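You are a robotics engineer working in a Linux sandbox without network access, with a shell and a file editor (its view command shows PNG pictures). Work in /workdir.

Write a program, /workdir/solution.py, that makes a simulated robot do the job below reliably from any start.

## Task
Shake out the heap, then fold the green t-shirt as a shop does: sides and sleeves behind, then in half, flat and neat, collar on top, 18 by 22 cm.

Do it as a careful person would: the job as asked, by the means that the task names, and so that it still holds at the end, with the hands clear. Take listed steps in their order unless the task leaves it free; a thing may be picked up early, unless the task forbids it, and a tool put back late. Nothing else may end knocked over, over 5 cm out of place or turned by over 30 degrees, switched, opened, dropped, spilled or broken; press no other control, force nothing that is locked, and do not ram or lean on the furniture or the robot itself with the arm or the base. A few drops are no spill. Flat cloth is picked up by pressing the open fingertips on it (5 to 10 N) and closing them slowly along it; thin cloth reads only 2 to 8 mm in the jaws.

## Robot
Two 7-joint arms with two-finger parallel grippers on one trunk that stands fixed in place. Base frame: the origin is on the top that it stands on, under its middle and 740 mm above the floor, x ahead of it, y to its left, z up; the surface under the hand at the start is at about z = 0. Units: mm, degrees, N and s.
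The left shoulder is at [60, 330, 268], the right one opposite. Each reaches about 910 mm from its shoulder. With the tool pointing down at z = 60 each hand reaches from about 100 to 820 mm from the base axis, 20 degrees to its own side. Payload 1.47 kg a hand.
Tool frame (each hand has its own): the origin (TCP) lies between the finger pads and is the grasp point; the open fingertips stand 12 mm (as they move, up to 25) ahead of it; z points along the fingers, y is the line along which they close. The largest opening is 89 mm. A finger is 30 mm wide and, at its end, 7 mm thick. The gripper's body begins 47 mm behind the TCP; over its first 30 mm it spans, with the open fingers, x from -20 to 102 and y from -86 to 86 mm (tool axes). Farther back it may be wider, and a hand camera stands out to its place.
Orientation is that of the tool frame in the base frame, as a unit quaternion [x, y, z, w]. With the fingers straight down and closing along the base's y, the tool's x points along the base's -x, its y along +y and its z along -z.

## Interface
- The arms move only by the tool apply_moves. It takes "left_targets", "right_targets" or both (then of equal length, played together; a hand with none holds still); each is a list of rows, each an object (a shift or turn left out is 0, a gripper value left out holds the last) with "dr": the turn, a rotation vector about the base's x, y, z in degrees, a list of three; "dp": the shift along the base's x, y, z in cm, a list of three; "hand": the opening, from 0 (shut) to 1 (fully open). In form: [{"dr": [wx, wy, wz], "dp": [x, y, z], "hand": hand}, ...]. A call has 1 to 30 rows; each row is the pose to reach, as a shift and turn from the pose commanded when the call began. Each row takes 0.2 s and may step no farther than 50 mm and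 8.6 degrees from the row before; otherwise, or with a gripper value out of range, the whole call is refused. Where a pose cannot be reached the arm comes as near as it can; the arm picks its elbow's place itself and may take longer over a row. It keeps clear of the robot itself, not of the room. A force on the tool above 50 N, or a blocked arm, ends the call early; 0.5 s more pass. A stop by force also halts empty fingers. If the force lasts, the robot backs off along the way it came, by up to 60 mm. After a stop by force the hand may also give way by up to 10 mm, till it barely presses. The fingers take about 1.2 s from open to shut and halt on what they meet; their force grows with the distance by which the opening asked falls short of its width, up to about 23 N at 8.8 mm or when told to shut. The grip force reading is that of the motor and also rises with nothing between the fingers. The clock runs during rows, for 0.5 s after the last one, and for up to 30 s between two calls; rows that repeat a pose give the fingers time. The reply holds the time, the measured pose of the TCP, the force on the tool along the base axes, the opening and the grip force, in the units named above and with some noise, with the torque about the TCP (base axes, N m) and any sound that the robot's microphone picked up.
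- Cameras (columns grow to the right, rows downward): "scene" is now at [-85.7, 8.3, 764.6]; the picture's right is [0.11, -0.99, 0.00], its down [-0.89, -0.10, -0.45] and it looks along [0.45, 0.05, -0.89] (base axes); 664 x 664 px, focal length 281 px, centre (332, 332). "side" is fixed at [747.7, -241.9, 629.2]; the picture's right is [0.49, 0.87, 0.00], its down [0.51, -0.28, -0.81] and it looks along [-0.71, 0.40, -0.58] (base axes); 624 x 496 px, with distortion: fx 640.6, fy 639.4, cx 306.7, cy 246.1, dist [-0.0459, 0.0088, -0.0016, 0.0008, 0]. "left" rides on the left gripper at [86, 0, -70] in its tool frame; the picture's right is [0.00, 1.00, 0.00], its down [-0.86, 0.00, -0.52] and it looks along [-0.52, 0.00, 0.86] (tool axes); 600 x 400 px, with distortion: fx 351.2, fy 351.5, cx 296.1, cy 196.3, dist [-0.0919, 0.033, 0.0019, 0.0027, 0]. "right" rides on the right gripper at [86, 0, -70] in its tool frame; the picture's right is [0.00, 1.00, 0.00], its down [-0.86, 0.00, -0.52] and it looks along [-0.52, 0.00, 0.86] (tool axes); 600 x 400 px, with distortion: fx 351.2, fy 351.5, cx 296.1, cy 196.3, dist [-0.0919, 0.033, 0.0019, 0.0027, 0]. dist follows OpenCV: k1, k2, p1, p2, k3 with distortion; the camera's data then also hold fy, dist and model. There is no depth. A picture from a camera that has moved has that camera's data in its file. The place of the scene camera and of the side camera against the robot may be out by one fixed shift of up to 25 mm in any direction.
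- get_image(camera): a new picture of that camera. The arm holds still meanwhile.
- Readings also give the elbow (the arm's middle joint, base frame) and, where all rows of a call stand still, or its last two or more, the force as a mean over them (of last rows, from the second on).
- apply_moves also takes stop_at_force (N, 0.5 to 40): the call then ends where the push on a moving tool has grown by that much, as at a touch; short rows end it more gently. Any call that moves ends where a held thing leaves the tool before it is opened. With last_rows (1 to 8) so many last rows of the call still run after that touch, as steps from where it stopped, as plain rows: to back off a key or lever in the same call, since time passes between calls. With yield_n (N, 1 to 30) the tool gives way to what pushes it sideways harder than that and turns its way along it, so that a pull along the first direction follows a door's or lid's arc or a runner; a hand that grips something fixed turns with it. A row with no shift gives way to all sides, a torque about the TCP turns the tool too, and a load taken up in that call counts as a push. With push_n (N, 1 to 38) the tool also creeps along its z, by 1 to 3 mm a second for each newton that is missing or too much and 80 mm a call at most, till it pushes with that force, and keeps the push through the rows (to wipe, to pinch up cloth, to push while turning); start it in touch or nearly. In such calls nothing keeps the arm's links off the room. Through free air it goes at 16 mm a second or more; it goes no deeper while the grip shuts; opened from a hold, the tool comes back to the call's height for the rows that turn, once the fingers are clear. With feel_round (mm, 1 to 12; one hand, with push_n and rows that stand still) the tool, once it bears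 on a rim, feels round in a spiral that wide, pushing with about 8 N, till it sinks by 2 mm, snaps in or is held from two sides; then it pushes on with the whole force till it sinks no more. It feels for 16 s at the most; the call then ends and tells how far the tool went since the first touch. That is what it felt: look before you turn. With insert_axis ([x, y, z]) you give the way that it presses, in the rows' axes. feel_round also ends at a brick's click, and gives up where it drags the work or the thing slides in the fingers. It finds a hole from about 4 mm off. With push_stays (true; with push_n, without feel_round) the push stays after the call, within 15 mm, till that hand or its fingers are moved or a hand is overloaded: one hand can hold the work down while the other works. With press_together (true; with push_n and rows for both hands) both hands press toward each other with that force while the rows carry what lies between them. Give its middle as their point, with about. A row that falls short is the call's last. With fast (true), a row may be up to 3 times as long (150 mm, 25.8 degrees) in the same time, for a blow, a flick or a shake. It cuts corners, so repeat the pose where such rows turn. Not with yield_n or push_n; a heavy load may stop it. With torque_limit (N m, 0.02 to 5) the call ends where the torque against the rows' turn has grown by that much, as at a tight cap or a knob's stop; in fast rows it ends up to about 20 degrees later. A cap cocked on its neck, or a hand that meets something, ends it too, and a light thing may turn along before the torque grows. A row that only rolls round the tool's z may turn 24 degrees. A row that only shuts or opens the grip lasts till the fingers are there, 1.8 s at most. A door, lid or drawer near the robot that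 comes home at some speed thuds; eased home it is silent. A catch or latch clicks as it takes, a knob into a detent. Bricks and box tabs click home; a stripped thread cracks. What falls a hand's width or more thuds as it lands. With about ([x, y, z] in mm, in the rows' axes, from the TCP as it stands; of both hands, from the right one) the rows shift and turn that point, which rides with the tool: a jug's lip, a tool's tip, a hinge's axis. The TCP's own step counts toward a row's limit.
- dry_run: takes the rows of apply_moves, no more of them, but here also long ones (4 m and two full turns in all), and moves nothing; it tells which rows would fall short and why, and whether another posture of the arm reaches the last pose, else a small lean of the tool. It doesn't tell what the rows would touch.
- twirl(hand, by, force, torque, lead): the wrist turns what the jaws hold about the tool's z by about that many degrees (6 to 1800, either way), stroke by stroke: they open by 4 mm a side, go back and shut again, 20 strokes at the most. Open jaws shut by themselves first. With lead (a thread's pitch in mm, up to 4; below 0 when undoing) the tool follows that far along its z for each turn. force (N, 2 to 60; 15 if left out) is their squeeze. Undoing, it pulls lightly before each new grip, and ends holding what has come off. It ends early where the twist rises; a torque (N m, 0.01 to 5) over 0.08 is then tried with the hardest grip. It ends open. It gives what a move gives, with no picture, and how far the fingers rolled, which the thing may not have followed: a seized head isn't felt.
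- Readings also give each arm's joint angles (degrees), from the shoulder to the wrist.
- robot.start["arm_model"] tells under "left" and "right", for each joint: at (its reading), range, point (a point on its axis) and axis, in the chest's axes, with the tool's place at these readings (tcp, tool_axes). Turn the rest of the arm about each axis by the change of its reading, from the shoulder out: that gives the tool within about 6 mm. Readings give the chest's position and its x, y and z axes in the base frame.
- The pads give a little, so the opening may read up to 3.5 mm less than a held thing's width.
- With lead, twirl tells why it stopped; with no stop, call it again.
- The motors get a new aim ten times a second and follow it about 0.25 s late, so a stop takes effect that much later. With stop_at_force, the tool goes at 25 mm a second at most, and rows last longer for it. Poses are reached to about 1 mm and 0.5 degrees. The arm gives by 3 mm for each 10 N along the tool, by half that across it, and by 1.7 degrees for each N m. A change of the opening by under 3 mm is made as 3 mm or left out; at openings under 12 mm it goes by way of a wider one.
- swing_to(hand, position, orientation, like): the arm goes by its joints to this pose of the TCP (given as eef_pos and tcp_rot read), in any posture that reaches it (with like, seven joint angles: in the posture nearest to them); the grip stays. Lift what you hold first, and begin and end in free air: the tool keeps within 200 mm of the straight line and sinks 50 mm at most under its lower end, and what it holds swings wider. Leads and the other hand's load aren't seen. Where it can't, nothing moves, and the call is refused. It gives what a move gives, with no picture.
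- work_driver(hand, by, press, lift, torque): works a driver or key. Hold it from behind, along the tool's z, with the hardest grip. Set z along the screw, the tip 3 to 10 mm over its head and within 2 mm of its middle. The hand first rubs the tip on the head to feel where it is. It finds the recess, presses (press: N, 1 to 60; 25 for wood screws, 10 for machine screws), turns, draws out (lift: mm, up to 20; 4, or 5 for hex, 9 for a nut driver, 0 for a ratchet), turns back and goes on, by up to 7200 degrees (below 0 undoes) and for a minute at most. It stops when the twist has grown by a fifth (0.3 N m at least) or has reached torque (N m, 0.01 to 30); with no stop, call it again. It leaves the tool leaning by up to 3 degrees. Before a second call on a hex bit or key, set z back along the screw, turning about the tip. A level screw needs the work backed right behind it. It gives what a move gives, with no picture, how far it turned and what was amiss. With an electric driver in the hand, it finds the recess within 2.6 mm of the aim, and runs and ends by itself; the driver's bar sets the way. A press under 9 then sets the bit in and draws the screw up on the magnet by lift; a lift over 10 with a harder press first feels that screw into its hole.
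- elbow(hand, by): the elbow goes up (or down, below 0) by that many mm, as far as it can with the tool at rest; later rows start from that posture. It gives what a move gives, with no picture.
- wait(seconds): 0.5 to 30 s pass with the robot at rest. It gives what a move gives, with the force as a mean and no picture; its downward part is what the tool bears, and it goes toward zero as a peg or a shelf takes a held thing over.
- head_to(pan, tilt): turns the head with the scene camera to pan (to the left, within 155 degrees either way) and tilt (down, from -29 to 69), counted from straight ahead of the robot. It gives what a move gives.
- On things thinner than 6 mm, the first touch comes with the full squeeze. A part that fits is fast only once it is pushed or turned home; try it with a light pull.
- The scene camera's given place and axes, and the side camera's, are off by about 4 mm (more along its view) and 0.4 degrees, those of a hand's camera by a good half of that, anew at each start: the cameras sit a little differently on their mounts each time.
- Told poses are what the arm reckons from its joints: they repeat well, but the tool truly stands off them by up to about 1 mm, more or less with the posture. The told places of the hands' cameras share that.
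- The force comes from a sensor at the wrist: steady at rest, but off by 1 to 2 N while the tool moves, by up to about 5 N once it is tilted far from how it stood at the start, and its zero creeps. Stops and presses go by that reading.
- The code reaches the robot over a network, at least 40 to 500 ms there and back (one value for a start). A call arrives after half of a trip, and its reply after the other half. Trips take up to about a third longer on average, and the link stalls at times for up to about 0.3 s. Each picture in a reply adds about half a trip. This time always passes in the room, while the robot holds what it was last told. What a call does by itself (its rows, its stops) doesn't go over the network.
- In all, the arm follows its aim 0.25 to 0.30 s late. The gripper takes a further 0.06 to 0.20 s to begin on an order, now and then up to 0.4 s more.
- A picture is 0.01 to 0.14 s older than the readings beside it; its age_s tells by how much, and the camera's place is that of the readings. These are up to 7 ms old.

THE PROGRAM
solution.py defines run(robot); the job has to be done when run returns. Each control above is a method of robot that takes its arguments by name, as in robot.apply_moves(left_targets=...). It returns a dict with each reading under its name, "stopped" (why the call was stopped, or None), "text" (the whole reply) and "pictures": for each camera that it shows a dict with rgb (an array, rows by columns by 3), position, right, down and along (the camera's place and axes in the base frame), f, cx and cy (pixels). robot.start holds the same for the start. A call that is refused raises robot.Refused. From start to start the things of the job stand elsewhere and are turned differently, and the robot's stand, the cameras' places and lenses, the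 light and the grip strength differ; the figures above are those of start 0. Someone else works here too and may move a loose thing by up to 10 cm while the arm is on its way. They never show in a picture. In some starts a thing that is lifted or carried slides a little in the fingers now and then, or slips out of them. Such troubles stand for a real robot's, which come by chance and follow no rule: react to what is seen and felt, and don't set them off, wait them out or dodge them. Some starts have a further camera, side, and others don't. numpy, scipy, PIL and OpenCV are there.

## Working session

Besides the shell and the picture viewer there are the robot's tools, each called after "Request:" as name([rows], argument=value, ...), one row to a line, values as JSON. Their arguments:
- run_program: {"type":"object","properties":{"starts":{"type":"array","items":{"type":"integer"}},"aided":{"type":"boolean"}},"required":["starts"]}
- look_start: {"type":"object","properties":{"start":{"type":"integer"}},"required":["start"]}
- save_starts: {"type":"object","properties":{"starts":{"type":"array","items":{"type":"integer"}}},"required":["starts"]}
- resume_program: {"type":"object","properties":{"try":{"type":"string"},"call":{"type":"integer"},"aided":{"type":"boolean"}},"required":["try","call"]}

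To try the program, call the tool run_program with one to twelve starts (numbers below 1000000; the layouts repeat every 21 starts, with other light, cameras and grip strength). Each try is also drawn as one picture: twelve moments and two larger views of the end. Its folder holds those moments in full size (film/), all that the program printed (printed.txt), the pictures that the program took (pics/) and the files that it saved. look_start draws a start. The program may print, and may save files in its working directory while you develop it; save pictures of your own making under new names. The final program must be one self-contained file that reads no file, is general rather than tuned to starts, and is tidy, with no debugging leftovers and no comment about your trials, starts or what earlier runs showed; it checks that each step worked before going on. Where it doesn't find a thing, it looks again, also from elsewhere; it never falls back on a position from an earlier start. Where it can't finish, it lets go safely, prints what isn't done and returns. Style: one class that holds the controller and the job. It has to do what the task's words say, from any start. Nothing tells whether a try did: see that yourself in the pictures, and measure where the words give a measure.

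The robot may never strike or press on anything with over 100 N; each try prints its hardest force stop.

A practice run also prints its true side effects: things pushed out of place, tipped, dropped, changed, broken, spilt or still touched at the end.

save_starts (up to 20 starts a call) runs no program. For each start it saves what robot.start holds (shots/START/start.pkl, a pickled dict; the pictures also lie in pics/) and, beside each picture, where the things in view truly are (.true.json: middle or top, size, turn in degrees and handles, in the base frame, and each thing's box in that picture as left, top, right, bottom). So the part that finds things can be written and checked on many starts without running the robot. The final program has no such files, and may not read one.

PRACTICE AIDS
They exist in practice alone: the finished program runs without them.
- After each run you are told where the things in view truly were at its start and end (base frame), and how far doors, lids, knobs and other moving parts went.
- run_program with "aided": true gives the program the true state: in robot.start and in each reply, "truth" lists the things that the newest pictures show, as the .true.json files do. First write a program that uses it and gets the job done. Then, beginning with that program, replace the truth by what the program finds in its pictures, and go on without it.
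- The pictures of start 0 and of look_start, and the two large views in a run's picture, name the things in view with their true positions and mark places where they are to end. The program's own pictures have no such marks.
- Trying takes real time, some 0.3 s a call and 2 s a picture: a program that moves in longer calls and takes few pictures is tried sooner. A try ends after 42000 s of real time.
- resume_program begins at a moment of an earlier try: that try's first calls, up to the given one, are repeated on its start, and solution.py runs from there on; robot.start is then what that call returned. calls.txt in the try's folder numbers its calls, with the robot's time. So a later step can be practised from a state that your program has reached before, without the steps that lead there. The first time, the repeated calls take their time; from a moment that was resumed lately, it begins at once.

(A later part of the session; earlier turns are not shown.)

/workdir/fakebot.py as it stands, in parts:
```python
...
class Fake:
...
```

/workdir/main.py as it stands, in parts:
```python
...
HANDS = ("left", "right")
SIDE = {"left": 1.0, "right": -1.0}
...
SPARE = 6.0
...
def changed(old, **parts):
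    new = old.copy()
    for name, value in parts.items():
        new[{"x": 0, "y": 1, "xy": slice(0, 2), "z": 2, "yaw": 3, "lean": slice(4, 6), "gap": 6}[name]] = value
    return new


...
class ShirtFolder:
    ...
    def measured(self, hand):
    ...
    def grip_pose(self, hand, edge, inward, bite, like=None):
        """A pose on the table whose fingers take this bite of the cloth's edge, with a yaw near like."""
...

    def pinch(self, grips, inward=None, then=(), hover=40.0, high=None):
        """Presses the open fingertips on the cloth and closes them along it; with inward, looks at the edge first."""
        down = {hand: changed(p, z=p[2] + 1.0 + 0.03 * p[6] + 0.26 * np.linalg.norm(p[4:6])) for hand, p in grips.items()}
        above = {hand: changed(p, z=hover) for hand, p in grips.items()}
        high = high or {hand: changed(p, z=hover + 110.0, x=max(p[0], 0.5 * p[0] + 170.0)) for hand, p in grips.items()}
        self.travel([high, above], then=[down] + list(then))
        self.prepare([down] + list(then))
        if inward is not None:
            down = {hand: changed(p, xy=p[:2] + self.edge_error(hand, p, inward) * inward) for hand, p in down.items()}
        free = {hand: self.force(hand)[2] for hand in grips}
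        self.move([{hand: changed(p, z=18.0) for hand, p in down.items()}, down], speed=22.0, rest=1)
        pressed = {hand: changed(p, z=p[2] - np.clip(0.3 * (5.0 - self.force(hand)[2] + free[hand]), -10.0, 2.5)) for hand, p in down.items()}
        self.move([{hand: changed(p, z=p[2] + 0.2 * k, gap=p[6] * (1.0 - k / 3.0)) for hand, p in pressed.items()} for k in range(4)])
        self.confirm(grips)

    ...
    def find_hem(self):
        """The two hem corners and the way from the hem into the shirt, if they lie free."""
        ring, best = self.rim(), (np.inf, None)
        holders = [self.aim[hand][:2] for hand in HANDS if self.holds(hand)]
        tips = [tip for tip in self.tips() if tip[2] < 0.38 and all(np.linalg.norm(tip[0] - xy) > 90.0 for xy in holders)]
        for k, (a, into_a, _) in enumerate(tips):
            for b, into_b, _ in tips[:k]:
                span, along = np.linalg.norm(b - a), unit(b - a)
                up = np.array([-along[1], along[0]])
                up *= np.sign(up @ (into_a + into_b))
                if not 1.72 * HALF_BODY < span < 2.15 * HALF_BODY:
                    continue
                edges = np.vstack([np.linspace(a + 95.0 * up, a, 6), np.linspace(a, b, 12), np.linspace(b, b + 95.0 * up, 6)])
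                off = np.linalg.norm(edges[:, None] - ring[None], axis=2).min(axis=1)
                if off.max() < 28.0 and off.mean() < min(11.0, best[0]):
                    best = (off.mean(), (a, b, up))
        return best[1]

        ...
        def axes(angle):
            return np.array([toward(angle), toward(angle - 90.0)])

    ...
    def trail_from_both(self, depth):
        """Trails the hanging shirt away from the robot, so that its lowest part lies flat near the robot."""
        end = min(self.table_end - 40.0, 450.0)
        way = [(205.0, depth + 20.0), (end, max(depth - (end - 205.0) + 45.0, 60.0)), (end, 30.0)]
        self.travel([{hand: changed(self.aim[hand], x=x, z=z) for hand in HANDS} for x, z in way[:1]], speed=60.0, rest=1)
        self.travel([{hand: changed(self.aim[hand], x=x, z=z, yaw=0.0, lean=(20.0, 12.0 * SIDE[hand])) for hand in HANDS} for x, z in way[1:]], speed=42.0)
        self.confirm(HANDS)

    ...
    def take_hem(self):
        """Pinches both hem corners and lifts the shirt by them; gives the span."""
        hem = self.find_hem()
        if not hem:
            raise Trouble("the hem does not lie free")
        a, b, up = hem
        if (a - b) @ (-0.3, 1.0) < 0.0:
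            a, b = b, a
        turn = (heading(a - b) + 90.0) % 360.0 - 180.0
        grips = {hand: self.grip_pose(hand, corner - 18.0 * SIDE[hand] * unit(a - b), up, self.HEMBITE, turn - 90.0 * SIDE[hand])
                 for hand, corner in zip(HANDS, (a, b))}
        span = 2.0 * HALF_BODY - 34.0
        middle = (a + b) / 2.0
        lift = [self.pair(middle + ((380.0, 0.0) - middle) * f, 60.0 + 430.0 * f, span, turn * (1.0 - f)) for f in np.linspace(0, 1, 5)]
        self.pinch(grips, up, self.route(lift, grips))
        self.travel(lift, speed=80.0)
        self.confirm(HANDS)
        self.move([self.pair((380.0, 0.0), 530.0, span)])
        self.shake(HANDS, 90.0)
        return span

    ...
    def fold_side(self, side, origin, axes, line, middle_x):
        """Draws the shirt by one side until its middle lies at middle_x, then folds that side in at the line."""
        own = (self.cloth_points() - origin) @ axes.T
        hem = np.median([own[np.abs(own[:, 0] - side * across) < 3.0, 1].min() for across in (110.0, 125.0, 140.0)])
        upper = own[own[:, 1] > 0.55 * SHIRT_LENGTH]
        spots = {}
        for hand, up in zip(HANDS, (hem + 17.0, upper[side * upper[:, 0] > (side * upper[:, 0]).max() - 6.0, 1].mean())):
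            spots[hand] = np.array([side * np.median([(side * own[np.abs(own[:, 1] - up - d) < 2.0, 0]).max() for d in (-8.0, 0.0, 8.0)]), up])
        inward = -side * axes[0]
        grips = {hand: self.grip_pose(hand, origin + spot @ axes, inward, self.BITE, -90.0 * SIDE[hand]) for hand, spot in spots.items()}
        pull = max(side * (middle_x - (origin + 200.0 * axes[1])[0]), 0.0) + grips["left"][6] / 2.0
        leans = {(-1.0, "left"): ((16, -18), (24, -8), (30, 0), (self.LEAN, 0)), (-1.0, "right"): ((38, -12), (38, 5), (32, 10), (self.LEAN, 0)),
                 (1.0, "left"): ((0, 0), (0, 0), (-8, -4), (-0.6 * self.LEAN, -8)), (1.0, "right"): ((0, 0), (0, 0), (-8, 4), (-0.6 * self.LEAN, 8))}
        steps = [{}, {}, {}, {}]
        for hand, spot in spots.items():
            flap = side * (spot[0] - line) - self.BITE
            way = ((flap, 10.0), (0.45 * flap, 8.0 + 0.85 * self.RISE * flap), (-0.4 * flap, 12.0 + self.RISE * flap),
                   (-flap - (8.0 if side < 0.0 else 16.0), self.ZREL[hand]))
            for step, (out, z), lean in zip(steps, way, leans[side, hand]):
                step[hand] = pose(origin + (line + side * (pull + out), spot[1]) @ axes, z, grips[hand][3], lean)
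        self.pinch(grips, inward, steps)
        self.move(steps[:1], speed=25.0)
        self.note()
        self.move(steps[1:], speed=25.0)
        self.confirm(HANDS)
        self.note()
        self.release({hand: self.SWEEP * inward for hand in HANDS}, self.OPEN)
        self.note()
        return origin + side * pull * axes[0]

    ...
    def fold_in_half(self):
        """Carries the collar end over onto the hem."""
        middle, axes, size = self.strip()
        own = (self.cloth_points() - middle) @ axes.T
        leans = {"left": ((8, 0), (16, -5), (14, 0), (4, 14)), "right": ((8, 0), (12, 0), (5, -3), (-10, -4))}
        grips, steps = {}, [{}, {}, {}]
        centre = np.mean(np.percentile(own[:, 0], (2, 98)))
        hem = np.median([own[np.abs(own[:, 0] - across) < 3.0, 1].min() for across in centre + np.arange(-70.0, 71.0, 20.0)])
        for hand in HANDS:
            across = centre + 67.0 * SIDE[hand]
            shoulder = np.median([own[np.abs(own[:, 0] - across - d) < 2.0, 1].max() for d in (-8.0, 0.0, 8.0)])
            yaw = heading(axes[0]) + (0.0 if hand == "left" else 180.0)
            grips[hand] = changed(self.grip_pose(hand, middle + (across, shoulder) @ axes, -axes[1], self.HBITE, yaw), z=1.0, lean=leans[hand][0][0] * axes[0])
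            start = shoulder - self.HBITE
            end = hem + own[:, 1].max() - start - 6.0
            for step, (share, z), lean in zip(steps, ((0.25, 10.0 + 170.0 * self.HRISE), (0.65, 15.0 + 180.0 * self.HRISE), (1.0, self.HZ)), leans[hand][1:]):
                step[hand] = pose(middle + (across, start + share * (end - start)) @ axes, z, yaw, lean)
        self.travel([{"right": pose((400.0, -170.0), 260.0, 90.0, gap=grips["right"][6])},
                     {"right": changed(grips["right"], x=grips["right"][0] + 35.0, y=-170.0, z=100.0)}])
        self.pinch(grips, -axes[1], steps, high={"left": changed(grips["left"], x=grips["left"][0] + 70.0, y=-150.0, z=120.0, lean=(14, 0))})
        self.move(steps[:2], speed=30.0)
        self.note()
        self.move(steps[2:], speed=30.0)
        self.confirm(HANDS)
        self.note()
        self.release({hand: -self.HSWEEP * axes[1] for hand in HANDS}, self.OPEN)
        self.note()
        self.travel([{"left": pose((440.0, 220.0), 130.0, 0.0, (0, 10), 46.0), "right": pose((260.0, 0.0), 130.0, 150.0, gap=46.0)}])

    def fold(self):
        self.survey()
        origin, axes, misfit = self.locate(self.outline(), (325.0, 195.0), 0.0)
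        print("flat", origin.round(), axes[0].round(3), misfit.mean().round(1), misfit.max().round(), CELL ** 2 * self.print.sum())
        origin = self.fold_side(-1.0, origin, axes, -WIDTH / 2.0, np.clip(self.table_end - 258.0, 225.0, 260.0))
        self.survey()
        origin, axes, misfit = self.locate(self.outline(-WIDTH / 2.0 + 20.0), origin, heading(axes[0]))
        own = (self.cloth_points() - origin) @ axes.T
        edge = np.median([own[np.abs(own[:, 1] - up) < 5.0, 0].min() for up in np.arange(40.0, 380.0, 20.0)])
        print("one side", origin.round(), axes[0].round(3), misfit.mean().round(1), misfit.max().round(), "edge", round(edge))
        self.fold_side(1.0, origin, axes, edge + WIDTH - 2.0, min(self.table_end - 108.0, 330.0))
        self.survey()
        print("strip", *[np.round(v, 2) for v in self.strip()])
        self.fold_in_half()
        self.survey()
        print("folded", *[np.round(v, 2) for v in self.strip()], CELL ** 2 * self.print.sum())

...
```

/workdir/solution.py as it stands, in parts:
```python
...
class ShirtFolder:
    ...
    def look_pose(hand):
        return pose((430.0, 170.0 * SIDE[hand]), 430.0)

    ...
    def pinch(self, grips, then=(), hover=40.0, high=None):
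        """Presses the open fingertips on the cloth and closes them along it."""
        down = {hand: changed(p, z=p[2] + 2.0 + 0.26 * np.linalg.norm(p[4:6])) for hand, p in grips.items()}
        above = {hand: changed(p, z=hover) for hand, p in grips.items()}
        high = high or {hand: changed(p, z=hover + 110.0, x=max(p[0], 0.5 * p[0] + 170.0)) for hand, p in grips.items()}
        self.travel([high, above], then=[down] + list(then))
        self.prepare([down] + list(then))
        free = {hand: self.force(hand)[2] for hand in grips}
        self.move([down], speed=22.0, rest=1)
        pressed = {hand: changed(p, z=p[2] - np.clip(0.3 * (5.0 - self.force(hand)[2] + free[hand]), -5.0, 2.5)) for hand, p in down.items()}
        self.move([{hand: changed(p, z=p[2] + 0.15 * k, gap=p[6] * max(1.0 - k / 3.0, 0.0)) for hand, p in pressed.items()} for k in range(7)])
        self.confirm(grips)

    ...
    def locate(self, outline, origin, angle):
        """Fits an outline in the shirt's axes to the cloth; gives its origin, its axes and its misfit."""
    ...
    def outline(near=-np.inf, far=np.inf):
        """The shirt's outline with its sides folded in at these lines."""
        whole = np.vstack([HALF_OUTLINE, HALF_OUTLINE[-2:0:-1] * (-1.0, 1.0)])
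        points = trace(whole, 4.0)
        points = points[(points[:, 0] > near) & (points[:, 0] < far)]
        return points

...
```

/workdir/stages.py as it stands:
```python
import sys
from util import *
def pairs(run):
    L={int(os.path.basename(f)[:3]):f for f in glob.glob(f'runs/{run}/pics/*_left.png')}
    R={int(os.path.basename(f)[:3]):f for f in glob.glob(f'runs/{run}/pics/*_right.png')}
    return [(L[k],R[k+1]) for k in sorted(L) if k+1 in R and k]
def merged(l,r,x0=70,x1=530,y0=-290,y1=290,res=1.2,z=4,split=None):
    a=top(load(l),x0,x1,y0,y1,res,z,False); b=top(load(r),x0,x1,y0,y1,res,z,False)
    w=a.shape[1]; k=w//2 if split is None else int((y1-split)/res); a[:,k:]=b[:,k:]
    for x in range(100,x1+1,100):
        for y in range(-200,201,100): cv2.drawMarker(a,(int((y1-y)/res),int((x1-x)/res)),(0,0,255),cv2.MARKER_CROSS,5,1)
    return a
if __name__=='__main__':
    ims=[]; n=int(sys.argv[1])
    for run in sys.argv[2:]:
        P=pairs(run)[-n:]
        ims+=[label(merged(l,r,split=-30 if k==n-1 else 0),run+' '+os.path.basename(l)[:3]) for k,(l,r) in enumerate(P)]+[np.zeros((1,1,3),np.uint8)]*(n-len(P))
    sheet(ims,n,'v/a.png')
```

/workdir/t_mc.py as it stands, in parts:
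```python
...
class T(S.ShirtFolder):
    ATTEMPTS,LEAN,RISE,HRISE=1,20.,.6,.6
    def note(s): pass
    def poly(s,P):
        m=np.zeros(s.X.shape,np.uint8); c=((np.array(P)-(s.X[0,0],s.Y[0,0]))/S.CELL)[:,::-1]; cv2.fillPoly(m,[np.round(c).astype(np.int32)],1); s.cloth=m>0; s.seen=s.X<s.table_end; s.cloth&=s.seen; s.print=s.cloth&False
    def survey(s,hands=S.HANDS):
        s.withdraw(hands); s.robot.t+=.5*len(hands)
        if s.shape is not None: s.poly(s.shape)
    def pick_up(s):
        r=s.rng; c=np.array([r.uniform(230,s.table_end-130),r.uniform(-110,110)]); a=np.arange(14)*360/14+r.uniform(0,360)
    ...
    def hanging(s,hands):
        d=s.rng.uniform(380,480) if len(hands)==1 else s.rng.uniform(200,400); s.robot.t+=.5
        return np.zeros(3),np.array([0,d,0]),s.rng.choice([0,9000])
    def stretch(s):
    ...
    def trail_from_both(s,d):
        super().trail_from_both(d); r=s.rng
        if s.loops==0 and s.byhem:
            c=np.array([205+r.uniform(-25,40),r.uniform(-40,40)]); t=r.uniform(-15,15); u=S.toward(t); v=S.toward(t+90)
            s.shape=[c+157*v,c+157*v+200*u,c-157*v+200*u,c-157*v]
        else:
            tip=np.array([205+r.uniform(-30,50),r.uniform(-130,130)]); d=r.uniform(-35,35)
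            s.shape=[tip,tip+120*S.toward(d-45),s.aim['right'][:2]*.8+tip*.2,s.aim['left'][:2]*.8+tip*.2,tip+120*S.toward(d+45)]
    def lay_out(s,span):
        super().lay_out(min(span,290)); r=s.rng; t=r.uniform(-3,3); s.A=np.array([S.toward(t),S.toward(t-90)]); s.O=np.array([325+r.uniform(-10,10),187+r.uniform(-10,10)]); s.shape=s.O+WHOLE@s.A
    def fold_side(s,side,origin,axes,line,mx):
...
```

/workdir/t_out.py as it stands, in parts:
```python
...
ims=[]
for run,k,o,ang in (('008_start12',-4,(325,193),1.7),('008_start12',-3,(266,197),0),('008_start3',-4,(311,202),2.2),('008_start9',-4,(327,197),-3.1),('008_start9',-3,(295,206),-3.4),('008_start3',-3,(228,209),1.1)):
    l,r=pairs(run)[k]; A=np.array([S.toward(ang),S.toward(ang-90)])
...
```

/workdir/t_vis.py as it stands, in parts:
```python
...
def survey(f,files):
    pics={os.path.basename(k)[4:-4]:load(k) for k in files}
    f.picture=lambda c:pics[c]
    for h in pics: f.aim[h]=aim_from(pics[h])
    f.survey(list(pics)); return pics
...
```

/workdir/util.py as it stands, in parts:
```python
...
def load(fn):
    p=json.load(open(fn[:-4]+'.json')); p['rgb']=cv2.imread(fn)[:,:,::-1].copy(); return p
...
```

```bash
cd /workdir && python3 - <<'E'
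s=open('main.py').read()
def rep(a,b,n=1):
    global s
    assert s.count(a)>=1,(a,s.count(a))
    s=s.replace(a,b,n)
rep('z=p[2] + 1.0 + 0.03 * p[6] + 0.26','z=p[2] + 2.0 + 0.26')
rep('def pinch(self, grips, inward=None, then=()','def pinch(self, grips, edges=None, then=()')
rep('closes them along it; with inward, looks at the edge first."""','closes them along it.\n\n        Each hand in edges first looks where the edge lies that it faces from outside along the given way.\n        """')
rep('''        if inward is not None:
            down = {hand: changed(p, xy=p[:2] + self.edge_error(hand, p, inward) * inward) for hand, p in down.items()}
''','''        for hand, inward in (edges or {}).items():
            down[hand][:2] += self.edge_error(hand, down[hand], inward) * inward
''')
rep('self.pinch(grips, up, self.route','self.pinch(grips, dict.fromkeys(HANDS, up), self.route')
rep('self.pinch(grips, -axes[1], steps','self.pinch(grips, dict.fromkeys(HANDS, -axes[1]), steps')
rep('''        inward = -side * axes[0]
        grips = {hand: self.grip_pose(hand, origin + spot @ axes, inward, self.BITE, -90.0 * SIDE[hand]) for hand, spot in spots.items()}
''','''        inward = -side * axes[0]
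        edges = dict.fromkeys(HANDS, inward)
        overhang = (origin + spots["right"] @ axes)[0] + SPARE + 9.0 - self.table_end
        if overhang > 0.0:
            spots["right"][0] -= overhang
            del edges["right"]
        grips = {hand: self.grip_pose(hand, origin + spot @ axes, inward, self.BITE, -90.0 * SIDE[hand]) for hand, spot in spots.items()}
''')
rep('self.pinch(grips, inward, steps)','self.pinch(grips, edges, steps)')
open('main.py','w').write(s)

s=open('t_mc.py').read()
rep("ATTEMPTS,LEAN,RISE,HRISE=1,20.,.6,.6","ATTEMPTS,LEAN,RISE,HRISE,BITE,HBITE,HEMBITE,SWEEP,HSWEEP,OPEN,HZ,ZREL=1,20.,.6,.8,18.,22.,20.,45.,45.,22.,22.,{'left':13.,'right':17.}\n    def edge_error(s,*a): return 0.")
rep("return np.zeros(3),np.array([0,d,0])","return np.ones(3)*s.rng.choice([-90,90]),np.array([0,d,0])")
rep("        super().trail_from_both(d); r=s.rng\n        if s.loops==0 and s.byhem:","        super().trail_from_both(d); r=s.rng; s.loops-=1\n        if s.loops==0:")
rep("187+r.uniform","195+r.uniform")
open('t_mc.py','w').write(s)
E
cat > dev.py <<'E'


import os, time
class Dev(ShirtFolder):
    ATTEMPTS, LEAN, RISE, HRISE, BITE, HBITE, HEMBITE, SWEEP, HSWEEP, OPEN, HZ = 3, 20., .6, .8, 18., 22., 20., 45., 45., 22., 22.
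    ZREL = {"left": 13., "right": 17.}
    truth = None
    def log(self, *a):
        with open("log.txt", "a") as f:
            print(*a, file=f)
    def call(self, name, **arguments):
        t = time.time(); s = super().call(name, **arguments)
        import sys
        who = [f for f in (sys._getframe(k).f_code.co_name for k in range(1, 5)) if f not in ("move", "travel", "swing", "call")][0]
        extra = [l for l in s["text"].split("\n") if not l.startswith(("left_", "right_", "time", "chest", "head", "stop")) and "allow a turn" not in l]
        self.log("%-14s %s real %.0f t %.1f %s %s" % (who, name[:5], time.time() - t, s["time_s"], (s["stopped"] or "")[:110], extra or ""),
                 *["%s %s F%s w%.1f el%s" % (h[0], self.measured(h)[:6].round().astype(int).tolist(), s[h + "_contact_force"], s[h + "_gripper_width"],
                                             np.round(s[h + "_elbow"]).astype(int).tolist()) for h in HANDS])
        return s
    def picture(self, camera):
        reply = self.robot.get_image(camera=camera)
        t = (reply.get("truth") or [None])[0]
        if t:
            self.truth = t
            self.log("   truth", camera, np.array(t["own_corners"]).astype(int).tolist(), t["neck"], t["lies_open"], t["top_z"], np.array(t["corners"]).astype(int)[:, :2].tolist())
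        return dict(reply["pictures"][camera], name=camera)
    def note(self):
        for c in HANDS: self.robot.get_image(camera=c)
        self.picture("side" if "side" in self.robot.start["pictures"] else "scene")
    def hanging(self, hands):
        out = super().hanging(hands); self.log("   hanging depth", out[1].max(), "at", out[0][np.argmax(out[1])], "print", out[2])
        if self.truth:
            C = np.array(self.truth["own_corners"], float)
            self.log("   held", {h: set(np.flatnonzero(np.linalg.norm(C - self.aim[h][:3], axis=1) < 75).tolist()) for h in HANDS}, "low", int(np.argmin(C[:, 2])), "span", round(self.aim["left"][1] - self.aim["right"][1]))
        return out
    def find_hem(self):
        out = super().find_hem(); self.log("   hem", out); return out
    def edge_error(self, hand, *a):
        e = super().edge_error(hand, *a); self.log("   edge_error", hand, e); return e
    def pinch(self, grips, *a, **k):
        self.log("   pinch", {h: p.round().tolist() for h, p in grips.items()}); return super().pinch(grips, *a, **k)
    def put_down(self):
        import sys; self.log("   TROUBLE", sys.exc_info()[1]); super().put_down()

def run(robot):
    n = int(os.getcwd().split("start")[-1]); f = Dev(robot)
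    f.BITE, f.HBITE, f.HEMBITE, f.SWEEP, f.HSWEEP, f.OPEN, f.LEAN = {
        106: (14, 16, 16, 45, 45, 20, 20), 107: (20, 22, 22, 45, 45, 22, 20), 109: (26, 28, 26, 45, 45, 22, 20),
        110: (20, 22, 22, 10, 10, 36, 20), 112: (14, 22, 16, 45, 45, 20, 5), 115: (20, 16, 22, 60, 45, 14, 30)}[n]
    try:
        f.run()
    finally:
        f.note(); print("table end", f.table_end)
E
cat main.py dev.py > solution.py; (python3 t_mc.py 0 14 > mc1.txt & python3 t_mc.py 14 28 > mc2.txt; wait; cat mc1.txt mc2.txt | cut -c1-330)
```

```text
0 505.0 t 139 calls 63 {'miss': 2, 'room': -3, 'arms': 48} the arms have too little room for a move ['fold', 'fold_side', 'fold_side'] {'left': [382, 177, 1, -89, 0, 0, 0], 'right': [468, -135, 1, 91, 0, 0, 0]}
1 455.0 t 120 calls 53 {'miss': 2, 'room': -3, 'arms': 36} the arms have too little room for a move ['fold', 'fold_side', 'fold_side'] {'left': [174, 163, 3, -87, 0, -9, 0], 'right': [108, -153, 4, 93, -1, 12, 0]}
2 505.0 t 115 calls 51 {'miss': 2, 'room': 3, 'arms': 48} the arms have too little room for a move ['fold', 'fold_side', 'fold_side'] {'left': [382, 188, 1, -88, 0, 0, 0], 'right': [470, -121, 1, 92, 0, 0, 0]}
3 505.0 t 120 calls 53 {'miss': 2, 'room': -13, 'arms': 37} the arms have too little room for a move ['fold', 'fold_side', 'fold_side'] {'left': [390, 179, 1, -91, 0, 0, 0], 'right': [466, -136, 1, 89, 0, 0, 0]}
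4 500.0 t 171 calls 74 {'miss': 2, 'room': -4, 'arms': 37} the arms have too little room for a move ['fold', 'fold_side', 'fold_side'] {'left': [374, 183, 1, -87, 0, 0, 0], 'right': [466, -123, 1, 93, 0, 0, 0]}
5 500.0 t 170 calls 74 {'miss': 2, 'room': -11, 'arms': 31} the arms have too little room for a move ['fold', 'fold_side', 'fold_side'] {'left': [386, 173, 1, -91, 0, 0, 0], 'right': [462, -143, 1, 89, 0, 0, 0]}
6 455.0 t 171 calls 75 {'miss': 8, 'room': -7, 'arms': 22} ok
7 505.0 t 142 calls 63 {'miss': 2, 'room': 2, 'arms': 28} the arms have too little room for a move ['fold', 'fold_side', 'fold_side'] {'left': [386, 173, 1, -90, 0, 0, 0], 'right': [466, -138, 1, 90, 0, 0, 0]}
8 500.0 t 93 calls 41 {'miss': 2, 'room': -2, 'arms': 35} the arms have too little room for a move ['fold', 'fold_side', 'fold_side', 'pinch'] {'left': [164, 175, 40, -91, 4, -16, 24], 'right': [76, -135, 40, 89, 5, 13, 24]}
9 455.0 t 150 calls 63 {'miss': 2, 'room': -4, 'arms': 32} the arms have too little room for a move ['fold', 'fold_side', 'fold_side', 'pinch', 'travel'] {'left': [430, 170, 430, 0, 0, 0, 0], 'right': [430, -170, 430, 0, 0, 0, 0]}
10 505.0 t 146 calls 63 {'miss': 2, 'room': -7, 'arms': 37} the arms have too little room for a move ['fold', 'fold_side', 'fold_side', 'pinch'] {'left': [166, 179, 40, -92, 3, -16, 24], 'right': [74, -129, 40, 88, 5, 12, 24]}
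11 435.0 t 143 calls 64 {'miss': 2, 'room': -5, 'arms': 20} ok
12 500.0 t 119 calls 53 {'miss': 2, 'room': 1, 'arms': 48} the arms have too little room for a move ['fold', 'fold_side', 'fold_side'] {'left': [374, 189, 1, -88, 0, 0, 0], 'right': [466, -119, 1, 92, 0, 0, 0]}
13 505.0 t 167 calls 73 {'miss': 2, 'room': -4, 'arms': 34} the arms have too little room for a move ['fold', 'fold_side', 'fold_side'] {'left': [396, 172, 1, -93, 0, 0, 0], 'right': [462, -145, 1, 87, 0, 0, 0]}
14 435.0 t 196 calls 86 {'miss': 2, 'room': -2, 'arms': 26} ok
15 505.0 t 147 calls 62 {'miss': 2, 'room': -3, 'arms': 36} the arms have too little room for a move ['fold', 'fold_side', 'fold_side', 'pinch'] {'left': [168, 178, 40, -92, 3, -16, 24], 'right': [78, -131, 40, 88, 5, 12, 24]}
16 500.0 t 143 calls 63 {'miss': 2, 'room': -11, 'arms': 48} the arms have too little room for a move ['fold', 'fold_side', 'fold_side'] {'left': [380, 183, 1, -89, 0, 0, 0], 'right': [462, -129, 1, 91, 0, 0, 0]}
17 500.0 t 164 calls 73 {'miss': 5, 'room': -2, 'arms': 36} the arms have too little room for a move ['fold', 'fold_side', 'fold_side'] {'left': [378, 176, 1, -89, 0, 0, 0], 'right': [464, -135, 1, 91, 0, 0, 0]}
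18 505.0 t 140 calls 62 {'miss': 2, 'room': -6, 'arms': 42} the arms have too little room for a move ['fold', 'fold_side', 'fold_side'] {'left': [386, 185, 1, -90, 0, 0, 0], 'right': [466, -124, 1, 90, 0, 0, 0]}
19 500.0 t 139 calls 62 {'miss': 11, 'room': -11, 'arms': 36} the arms have too little room for a move ['fold', 'fold_side', 'fold_side'] {'left': [378, 172, 1, -89, 0, 0, 0], 'right': [462, -139, 1, 91, 0, 0, 0]}
20 505.0 t 116 calls 52 {'miss': 2, 'room': -12, 'arms': 48} the arms have too little room for a move ['fold', 'fold_side', 'fold_side'] {'left': [394, 178, 1, -92, 0, 0, 0], 'right': [464, -137, 1, 88, 0, 0, 0]}
21 455.0 t 196 calls 85 {'miss': 2, 'room': -12, 'arms': 22} ok
22 505.0 t 140 calls 63 {'miss': 1, 'room': 1, 'arms': 48} the arms have too little room for a move ['fold', 'fold_side', 'fold_side'] {'left': [386, 177, 1, -90, 0, 0, 0], 'right': [466, -134, 1, 90, 0, 0, 0]}
23 435.0 t 142 calls 62 {'miss': 2, 'room': -2, 'arms': 36} the arms have too little room for a move ['fold', 'fold_side', 'fold_side', 'pinch'] {'left': [166, 182, 40, -92, 4, -17, 24], 'right': [78, -127, 40, 88, 5, 11, 24]}
24 455.0 t 97 calls 43 {'miss': 2, 'room': -7, 'arms': 48} the arms have too little room for a move ['fold', 'fold_side', 'fold_side', 'pinch'] {'left': [164, 185, 40, -91, 4, -18, 24], 'right': [80, -127, 40, 89, 5, 11, 24]}
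25 500.0 t 117 calls 52 {'miss': 2, 'room': -1, 'arms': 48} the arms have too little room for a move ['fold', 'fold_side', 'fold_side'] {'left': [382, 181, 1, -90, 0, 0, 0], 'right': [462, -130, 1, 90, 0, 0, 0]}
26 505.0 t 142 calls 63 {'miss': 2, 'room': -14, 'arms': 48} the arms have too little room for a move ['fold', 'fold_side', 'fold_side'] {'left': [392, 173, 1, -91, 0, 0, 0], 'right': [464, -141, 1, 89, 0, 0, 0]}
27 435.0 t 152 calls 64 {'miss': 2, 'room': 5, 'arms': 48} the arms have too little room for a move ['fold', 'fold_side', 'fold_side', 'pinch', 'travel'] {'left': [430, 170, 430, 0, 0, 0, 0], 'right': [430, -170, 430, 0, 0, 0, 0]}
```

```bash
cd /workdir && cat t_dbg.py; for s in 0 2 1 8 9; do python3 t_dbg.py $s 2>&1 | tail -12 | cut -c1-220; done
```

```text
from t_mc import *
np.set_printoptions(linewidth=200,suppress=True,precision=0)
import functools; print=functools.partial(print,file=sys.stderr)
old=T.shortfall
def check(s,steps):
    v=old(s,steps)
    if v>0:
        rows=s.rows(steps,35.,15.); F={h:s.follow(h,s.joints(h)[None],rows[h]) for h in S.HANDS}
        print('mutual',s.clearance(F['left'][0],F['right'][0]).ravel())
        for h in S.HANDS:
            print(h,'q0',s.joints(h),'margin',F[h][1].ravel()); print('   elbow',F[h][0][::3,0,11,:3].astype(int).tolist()); print('   ',np.array(rows[h][::4]).astype(int).tolist())
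    return v
T.shortfall=check
for k in sys.argv[1:]: trial(int(k))
    [[382, 177, 1, -88, 0, 0, 0]]
right q0 [ 18.  18.   7. 132.  -4.  30. -62.] margin [40. 40. 23. -9.]
   elbow [[190, -280, 530], [240, -273, 497]]
    [[468, -134, 1, 91, 0, 0, 0]]
mutual [120. 120. 120. 120.]
left q0 [ 15.   4.  10. 153.  -2.  23. -62.] margin [40. 40. 40. 40.]
   elbow [[128, 302, 556], [183, 296, 537]]
    [[382, 177, 1, -88, 0, 0, 0]]
right q0 [ 18.  18.   7. 132.  -4.  30. -62.] margin [40. 40. 23. -9.]
   elbow [[190, -280, 530], [240, -273, 497]]
    [[468, -134, 1, 91, 0, 0, 0]]
0 505.0 t 139 calls 63 {'miss': 2, 'room': -3, 'arms': 48} the arms have too little room for a move ['fold', 'fold_side', 'fold_side'] {'left': [382, 177, 1, -89, 0, 0, 0], 'right': [468, -135, 1, 91, 0, 0, 0]}
    [[382, 188, 1, -88, 0, 0, 0]]
right q0 [ 22.  19.   5. 131.  -3.  30. -62.] margin [40. 40. 22. -9.]
   elbow [[192, -272, 528], [240, -263, 495]]
    [[470, -120, 1, 91, 0, 0, 0]]
mutual [117. 117. 117. 117.]
left q0 [ 17.   4.   7. 153.  -1.  23. -64.] margin [40. 40. 40. 40.]
   elbow [[125, 303, 557], [178, 296, 538]]
    [[382, 188, 1, -88, 0, 0, 0]]
right q0 [ 22.  19.   5. 131.  -3.  30. -62.] margin [40. 40. 22. -9.]
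   elbow [[192, -272, 528], [240, -263, 495]]
    [[470, -120, 1, 91, 0, 0, 0]]
2 505.0 t 115 calls 51 {'miss': 2, 'room': 3, 'arms': 48} the arms have too little room for a move ['fold', 'fold_side', 'fold_side'] {'left': [382, 188, 1, -88, 0, 0, 0], 'right': [470, -121, 1, 92, 0, 0, 0]}
    [[173, 163, 3, -87, 0, -8, 0], [64, 157, 10, -87, 16, -18, 0]]
right q0 [ 45. -25.  42. 174.  23.  40. -30.] margin [  27.   20.   -6. -178. -267.]
   elbow [[-27, -367, 550], [-7, -424, 542]]
    [[108, -152, 4, 92, 0, 12, 0], [0, -158, 10, 92, 38, -12, 0]]
mutual [92. 92. 91. 81. 80.]
left q0 [ 37. -22.  29. 175.  13.  33. -35.] margin [40. 40. 40. 36. 17.]
   elbow [[-7, 348, 557], [8, 344, 561]]
    [[173, 163, 3, -87, 0, -8, 0], [64, 157, 10, -87, 16, -18, 0]]
right q0 [ 45. -25.  42. 174.  23.  40. -30.] margin [  27.   20.   -6. -178. -267.]
   elbow [[-27, -367, 550], [-7, -424, 542]]
    [[108, -152, 4, 92, 0, 12, 0], [0, -158, 10, 92, 38, -12, 0]]
1 455.0 t 120 calls 53 {'miss': 2, 'room': -3, 'arms': 36} the arms have too little room for a move ['fold', 'fold_side', 'fold_side'] {'left': [174, 163, 3, -87, 0, -9, 0], 'right': [108, -153, 4, 93, -1, 12, 0]}
    [[163, 175, 40, -91, 3, -15, 24]]
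right q0 [ 45. -32.  43. 168.  30.  55. -28.] margin [ 4. -2. -3.]
   elbow [[-51, -391, 537]]
    [[75, -134, 40, 88, 4, 12, 24]]
mutual [83. 90. 90.]
left q0 [ 34. -29.  32. 169.  13.  52. -41.] margin [28. 36. 40.]
   elbow [[-40, 362, 546]]
    [[163, 175, 40, -91, 3, -15, 24]]
right q0 [ 45. -32.  43. 168.  30.  55. -28.] margin [ 4. -2. -3.]
   elbow [[-51, -391, 537]]
    [[75, -134, 40, 88, 4, 12, 24]]
8 500.0 t 93 calls 41 {'miss': 2, 'room': -2, 'arms': 35} the arms have too little room for a move ['fold', 'fold_side', 'fold_side', 'pinch'] {'left': [164, 175, 40, -91, 4, -16, 24], 'right': [76, -135, 40, 89, 5, 13, 
    [[430, 170, 430, 0, 0, 0, 0], [382, 176, 355, -24, 0, -5, 6], [335, 183, 280, -49, 2, -10, 12], [287, 189, 206, -73, 7, -17, 19], [237, 194, 131, -92, 7, -21, 24], [178, 194, 58, -92, 4, -21, 24]]
right q0 [ 10. -10.  12.  90.   2. 100.  22.] margin [40. 35. 36. 33. 28. 23. 17. 15. 14. 13. 12. 11. 12.  9.  9.  9. 10. 14. 14. 17. 19. -1.]
   elbow [[58, -319, 565], [7, -331, 561], [-30, -347, 551], [-22, -353, 553], [-16, -357, 554], [-19, -368, 552], [-24, -377, 549], [-28, -396, 544]]
    [[430, -170, 430, 0, 0, 0, 0], [370, -154, 355, 23, 0, 1, 6], [310, -139, 280, 46, 4, 3, 12], [250, -124, 206, 70, 11, 8, 19], [183, -112, 131, 87, 10, 10, 24], [93, -112, 58, 87, 6, 9, 24]]
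mutual [200. 197. 195. 195. 194. 187. 168. 148. 131. 114. 100.  87.  77.  69.  63.  59.  59.  61.  65.  69.  76.  84.]
left q0 [-16. -12.  33.  89.   6. 100.  17.] margin [40. 40. 40. 35. 36. 37. 37. 37. 37. 37. 37. 37. 37. 37. 37. 37. 37. 37. 35. 32. 25. 22.]
   elbow [[51, 297, 563], [0, 289, 556], [-40, 293, 546], [-49, 303, 543], [-43, 311, 546], [-48, 323, 545], [-54, 329, 542], [-63, 344, 538]]
    [[430, 170, 430, 0, 0, 0, 0], [382, 176, 355, -24, 0, -5, 6], [335, 183, 280, -49, 2, -10, 12], [287, 189, 206, -73, 7, -17, 19], [237, 194, 131, -92, 7, -21, 24], [178, 194, 58, -92, 4, -21, 24]]
right q0 [ 10. -10.  12.  90.   2. 100.  22.] margin [40. 35. 36. 33. 28. 23. 17. 15. 14. 13. 12. 11. 12.  9.  9.  9. 10. 14. 14. 17. 19. -1.]
   elbow [[58, -319, 565], [7, -331, 561], [-30, -347, 551], [-22, -353, 553], [-16, -357, 554], [-19, -368, 552], [-24, -377, 549], [-28, -396, 544]]
    [[430, -170, 430, 0, 0, 0, 0], [370, -154, 355, 23, 0, 1, 6], [310, -139, 280, 46, 4, 3, 12], [250, -124, 206, 70, 11, 8, 19], [183, -112, 131, 87, 10, 10, 24], [93, -112, 58, 87, 6, 9, 24]]
9 455.0 t 150 calls 63 {'miss': 2, 'room': -4, 'arms': 32} the arms have too little room for a move ['fold', 'fold_side', 'fold_side', 'pinch', 'travel'] {'left': [430, 170, 430, 0, 0, 0, 0], 'right': [430, -170, 430, 0,
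```

```bash
cd /workdir && python3 - <<'E'
s=open('main.py').read()
def rep(a,b,n=1):
    global s
    assert s.count(a)>=1,(a,s.count(a))
    s=s.replace(a,b,n)
i=s.index('        overhang = (origin'); j=s.index('        leans = {(-1.0')
s=s[:i]+'''        pull = max(side * (middle_x - (origin + 200.0 * axes[1])[0]), 0.0) + (self.BITE + SPARE) / 2.0
        x = (origin + spots["right"] @ axes)[0]
        beyond = x + SPARE + 9.0 - self.table_end if side > 0.0 else 42.0 + pull - self.BITE - x
        if beyond > 0.0:
            spots["right"][0] -= side * beyond
            del edges["right"]
        grips = {hand: self.grip_pose(hand, origin + spot @ axes, inward, self.BITE, -90.0 * SIDE[hand]) for hand, spot in spots.items()}
'''+s[j:]
rep('(1.0, "right"): ((0, 0), (0, 0), (-8, 4)','(1.0, "right"): ((-16, 0), (-12, 0), (-8, 4)')
rep('self.table_end - 258.0, 225.0, 260.0','self.table_end - 260.0, 238.0, 260.0')
rep('min(self.table_end - 108.0, 330.0)','min(self.table_end - 108.0, 320.0)')
open('main.py','w').write(s)
E
cat main.py dev.py > solution.py; (python3 t_mc.py 0 14 > mc1.txt & python3 t_mc.py 14 28 > mc2.txt; wait; cat mc1.txt mc2.txt | cut -c1-330)
```

```text
0 505.0 t 168 calls 76 {'miss': 2, 'room': -9, 'arms': 29} ok
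1 455.0 t 170 calls 76 {'miss': 2, 'room': -3, 'arms': 28} ok
2 505.0 t 144 calls 64 {'miss': 2, 'room': -3, 'arms': 27} ok
3 505.0 t 151 calls 67 {'miss': 2, 'room': -4, 'arms': 26} ok
4 500.0 t 200 calls 87 {'miss': 2, 'room': -4, 'arms': 30} ok
5 500.0 t 205 calls 90 {'miss': 2, 'room': -9, 'arms': 27} ok
6 455.0 t 176 calls 78 {'miss': 2, 'room': -3, 'arms': 27} ok
7 505.0 t 175 calls 78 {'miss': 2, 'room': -7, 'arms': 27} ok
8 500.0 t 150 calls 68 {'miss': 2, 'room': -12, 'arms': 28} ok
9 455.0 t 208 calls 90 {'miss': 2, 'room': -4, 'arms': 25} ok
10 505.0 t 202 calls 89 {'miss': 2, 'room': -7, 'arms': 26} ok
11 435.0 t 150 calls 68 {'miss': 2, 'room': 1, 'arms': 28} ok
12 500.0 t 148 calls 66 {'miss': 2, 'room': -2, 'arms': 23} ok
13 505.0 t 202 calls 89 {'miss': 2, 'room': -6, 'arms': 26} ok
14 435.0 t 195 calls 86 {'miss': 2, 'room': -1, 'arms': 22} ok
15 505.0 t 206 calls 90 {'miss': 2, 'room': -9, 'arms': 27} ok
16 500.0 t 174 calls 77 {'miss': 2, 'room': -8, 'arms': 28} ok
17 500.0 t 194 calls 86 {'miss': 2, 'room': -6, 'arms': 25} ok
18 505.0 t 173 calls 77 {'miss': 2, 'room': -2, 'arms': 22} ok
19 500.0 t 168 calls 75 {'miss': 2, 'room': -6, 'arms': 23} ok
20 505.0 t 151 calls 68 {'miss': 2, 'room': -5, 'arms': 20} ok
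21 455.0 t 203 calls 89 {'miss': 2, 'room': -7, 'arms': 27} ok
22 505.0 t 169 calls 76 {'miss': 1, 'room': -4, 'arms': 23} ok
23 435.0 t 194 calls 87 {'miss': 2, 'room': -2, 'arms': 20} ok
24 455.0 t 142 calls 64 {'miss': 2, 'room': 0, 'arms': 26} ok
25 500.0 t 150 calls 67 {'miss': 2, 'room': -5, 'arms': 27} ok
26 505.0 t 177 calls 79 {'miss': 2, 'room': -7, 'arms': 26} ok
27 435.0 t 207 calls 90 {'miss': 2, 'room': 5, 'arms': 27} ok
```

```bash
cd /workdir && cat t_vis.py | head -40; cat > t_e.py <<'E'
from stages import *
import solution as S
from fakebot import Fake
class V(S.ShirtFolder):
    def withdraw(s,hands):
        for h in hands: s.aim[h]=s.look_pose(h)
    def picture(s,c): return dict(load(s.files[c]),name=c)
def make(run):
    return V(Fake(0))
if __name__=='__main__':
  for run in ('008_start3','008_start12','008_start14','008_start9','008_start0'):
    f=make(run)
    for k,(l,r) in enumerate(pairs(run)):
        f.files=dict(left=l,right=r); f.survey(); print(run,l[-12:-9],f.table_end,{k:v.round(2).tolist() for k,v in f.cast.items()},'hem',f.find_hem() is not None,end=' ')
        if k==len(pairs(run))-4:
            o,A,m=f.locate(f.outline(),(325,195),0); print(o.round(),A[0].round(3),m.mean().round(1),end=' ')
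            g=f.grip_pose('left',o+(-158,40)@A,A[0],18,-90); print('edge',f.edge_error('left',g,A[0]),end='')
        if k==len(pairs(run))-3:
            o,A,m=f.locate(f.outline(-70),o-(60,0),0); print(o.round(),A[0].round(3),m.mean().round(1),end=' ')
        print()
E
python3 t_e.py
```

```text
import sys,pickle,time
from util import *
import solution as S
class R: pass
def make(run):
    r=R(); r.start=pickle.load(open('/workdir/shots/0/start.pkl','rb')); f=S.ShirtFolder(r); f.withdraw=lambda h:None; return f
def aim_from(p):
    # hand pose from a hand camera's data
    al,dn,rt=map(np.array,(p['along'],p['down'],p['right'])); z=0.856*al-0.517*dn; x=-0.517*al-0.856*dn
    tcp=np.array(p['position'])-86*x+70*z; return S.pose((tcp+24.5*z)[:2],(tcp+24.5*z)[2],S.heading(x))
def survey(f,files):
    pics={os.path.basename(k)[4:-4]:load(k) for k in files}
    f.picture=lambda c:pics[c]
    for h in pics: f.aim[h]=aim_from(pics[h])
    f.survey(list(pics)); return pics
def px(p,res=1.5): return (int((400-p[1])/res),int((560-p[0])/res))
def draw(f,pic,res=1.5):
    im=top(pic,0,560,-400,400,res=res,z=3,grid=False)
    cv2.polylines(im,[np.array([px(p) for p in f.rim()])],True,(0,255,255),1)
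    for t,u,s in f.tips():
        cv2.arrowedLine(im,px(t),px(t+25*u),(0,0,255),1); cv2.putText(im,'%.2f'%s,px(t-12*u),0,0.4,(255,0,0),1)
    h=f.find_hem()
    if h: cv2.line(im,px(h[0]),px(h[1]),(255,0,255),2)
    cv2.line(im,px((f.table_end,400)),px((f.table_end,-400)),(255,255,0),1)
    return im
if __name__=='__main__':
    ims=[]
    for run in ('006_start0','006_start1','006_start7','006_start8','006_start13','006_start14'):
        f=make(run); t=time.time()
        L=sorted(glob.glob(f'runs/{run}/pics/*_left.png')); Rr=sorted(glob.glob(f'runs/{run}/pics/*_right.png'))
        p=survey(f,[L[1],Rr[1]]); t=time.time()-t; ims.append(label(draw(f,p['left']),run+' %.2f'%t))
        p=survey(f,[Rr[2]]); ims.append(draw(f,p['right']))
        k=sorted(glob.glob(f'runs/{run}/pics/*_scene.png'))[-2]; f.picture=lambda c:load(k)
        f.aim={'left':S.pose((380,220),450),'right':S.pose((380,-220),450)}; y,d,pa=f.hanging(S.HANDS); print(run,f.table_end,d.max(),y[d.argmax()],pa)
    sheet(ims,4,'v/a.png')
008_start3 005 459.0 {'left': [0.03999999910593033, -0.0], 'right': [-0.009999999776482582, 0.029999999329447746]} hem False 
008_start3 089 459.0 {'left': [0.03999999910593033, -0.0], 'right': [-0.009999999776482582, 0.029999999329447746]} hem False 
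008_start3 110 459.0 {'left': [0.03999999910593033, -0.0], 'right': [-0.009999999776482582, 0.029999999329447746]} hem False [311. 205.] [0.998 0.055] 3.6 edge -1.0
008_start3 123 459.0 {'left': [0.03999999910593033, -0.0], 'right': [-0.009999999776482582, 0.029999999329447746]} hem False [233. 206.] [0.997 0.071] 3.1 
008_start3 138 459.0 {'left': [0.03999999910593033, -0.0], 'right': [-0.009999999776482582, 0.029999999329447746]} hem False 
008_start3 156 459.0 {'left': [0.03999999910593033, -0.0], 'right': [-0.009999999776482582, 0.029999999329447746]} hem False 
008_start12 005 501.0 {'left': [0.0, 0.09000000357627869], 'right': [-0.0, 0.09000000357627869]} hem False 
008_start12 041 501.0 {'left': [0.0, 0.09000000357627869], 'right': [-0.0, 0.09000000357627869]} hem False 
008_start12 047 501.0 {'left': [0.0, 0.09000000357627869], 'right': [-0.0, 0.09000000357627869]} hem False 
008_start12 097 501.0 {'left': [0.0, 0.09000000357627869], 'right': [-0.0, 0.09000000357627869]} hem True 
008_start12 118 501.0 {'left': [0.0, 0.09000000357627869], 'right': [-0.0, 0.09000000357627869]} hem False [326. 196.] [1.    0.015] 3.8 edge -1.0
008_start12 130 501.0 {'left': [0.0, 0.09000000357627869], 'right': [-0.0, 0.09000000357627869]} hem False [269. 196.] [1.   0.01] 2.8 
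008_start12 143 501.0 {'left': [0.0, 0.09000000357627869], 'right': [-0.0, 0.09000000357627869]} hem False 
008_start12 160 501.0 {'left': [0.0, 0.09000000357627869], 'right': [-0.0, 0.09000000357627869]} hem False 
008_start14 005 507.0 {'left': [0.09000000357627869, -0.05999999865889549], 'right': [0.0, 0.009999999776482582]} hem False 
008_start14 105 507.0 {'left': [0.09000000357627869, -0.05999999865889549], 'right': [0.0, 0.009999999776482582]} hem True 
008_start14 124 507.0 {'left': [0.09000000357627869, -0.05999999865889549], 'right': [0.0, 0.009999999776482582]} hem False [321. 201.] [0.998 0.07 ] 9.7 edge 4.0
008_start14 138 507.0 {'left': [0.09000000357627869, -0.05999999865889549], 'right': [0.0, 0.009999999776482582]} hem False [266. 202.] [0.995 0.103] 7.5 
008_start14 151 507.0 {'left': [0.09000000357627869, -0.05999999865889549], 'right': [0.0, 0.009999999776482582]} hem False 
008_start14 168 507.0 {'left': [0.09000000357627869, -0.05999999865889549], 'right': [0.0, 0.009999999776482582]} hem False 
008_start9 005 507.0 {'left': [-0.029999999329447746, 0.10000000149011612], 'right': [0.009999999776482582, 0.09000000357627869]} hem False 
008_start9 091 507.0 {'left': [-0.029999999329447746, 0.10000000149011612], 'right': [0.009999999776482582, 0.09000000357627869]} hem True 
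008_start9 112 507.0 {'left': [-0.029999999329447746, 0.10000000149011612], 'right': [0.009999999776482582, 0.09000000357627869]} hem False [328. 207.] [ 0.997 -0.073] 7.6 edge -1.0
008_start9 124 507.0 {'left': [-0.029999999329447746, 0.10000000149011612], 'right': [0.009999999776482582, 0.09000000357627869]} hem False [296. 210.] [ 0.996 -0.084] 3.8 
008_start9 141 507.0 {'left': [-0.029999999329447746, 0.10000000149011612], 'right': [0.009999999776482582, 0.09000000357627869]} hem False 
008_start9 158 507.0 {'left': [-0.029999999329447746, 0.10000000149011612], 'right': [0.009999999776482582, 0.09000000357627869]} hem False 
008_start0 005 503.0 {'left': [0.029999999329447746, -0.009999999776482582], 'right': [0.03999999910593033, 0.03999999910593033]} hem False 
008_start0 057 503.0 {'left': [0.029999999329447746, -0.009999999776482582], 'right': [0.03999999910593033, 0.03999999910593033]} hem False [299. 239.] [0.994 0.108] 17.9 Traceback (most recent call last):
  File "/workdir/t_e.py", line 17, in <module>
    g=f.grip_pose('left',o+(-158,40)@A,A[0],18,-90); print('edge',f.edge_error('left',g,A[0]),end='')
                                                                  ~~~~~~~~~~~~^^^^^^^^^^^^^^^
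  File "/workdir/solution.py", line 473, in edge_error
    raise Trouble("the shirt's edge is not where it was seen")
solution.Trouble: the shirt's edge is not where it was seen
```

```bash
cd /workdir && sed -i 's/a + 95.0 \* up/a + 75.0 * up/; s/b + 95.0 \* up/b + 75.0 * up/' main.py && cat main.py dev.py > solution.py && python3 t_e.py 2>&1 | grep -c "hem True"
```

```text
4
```

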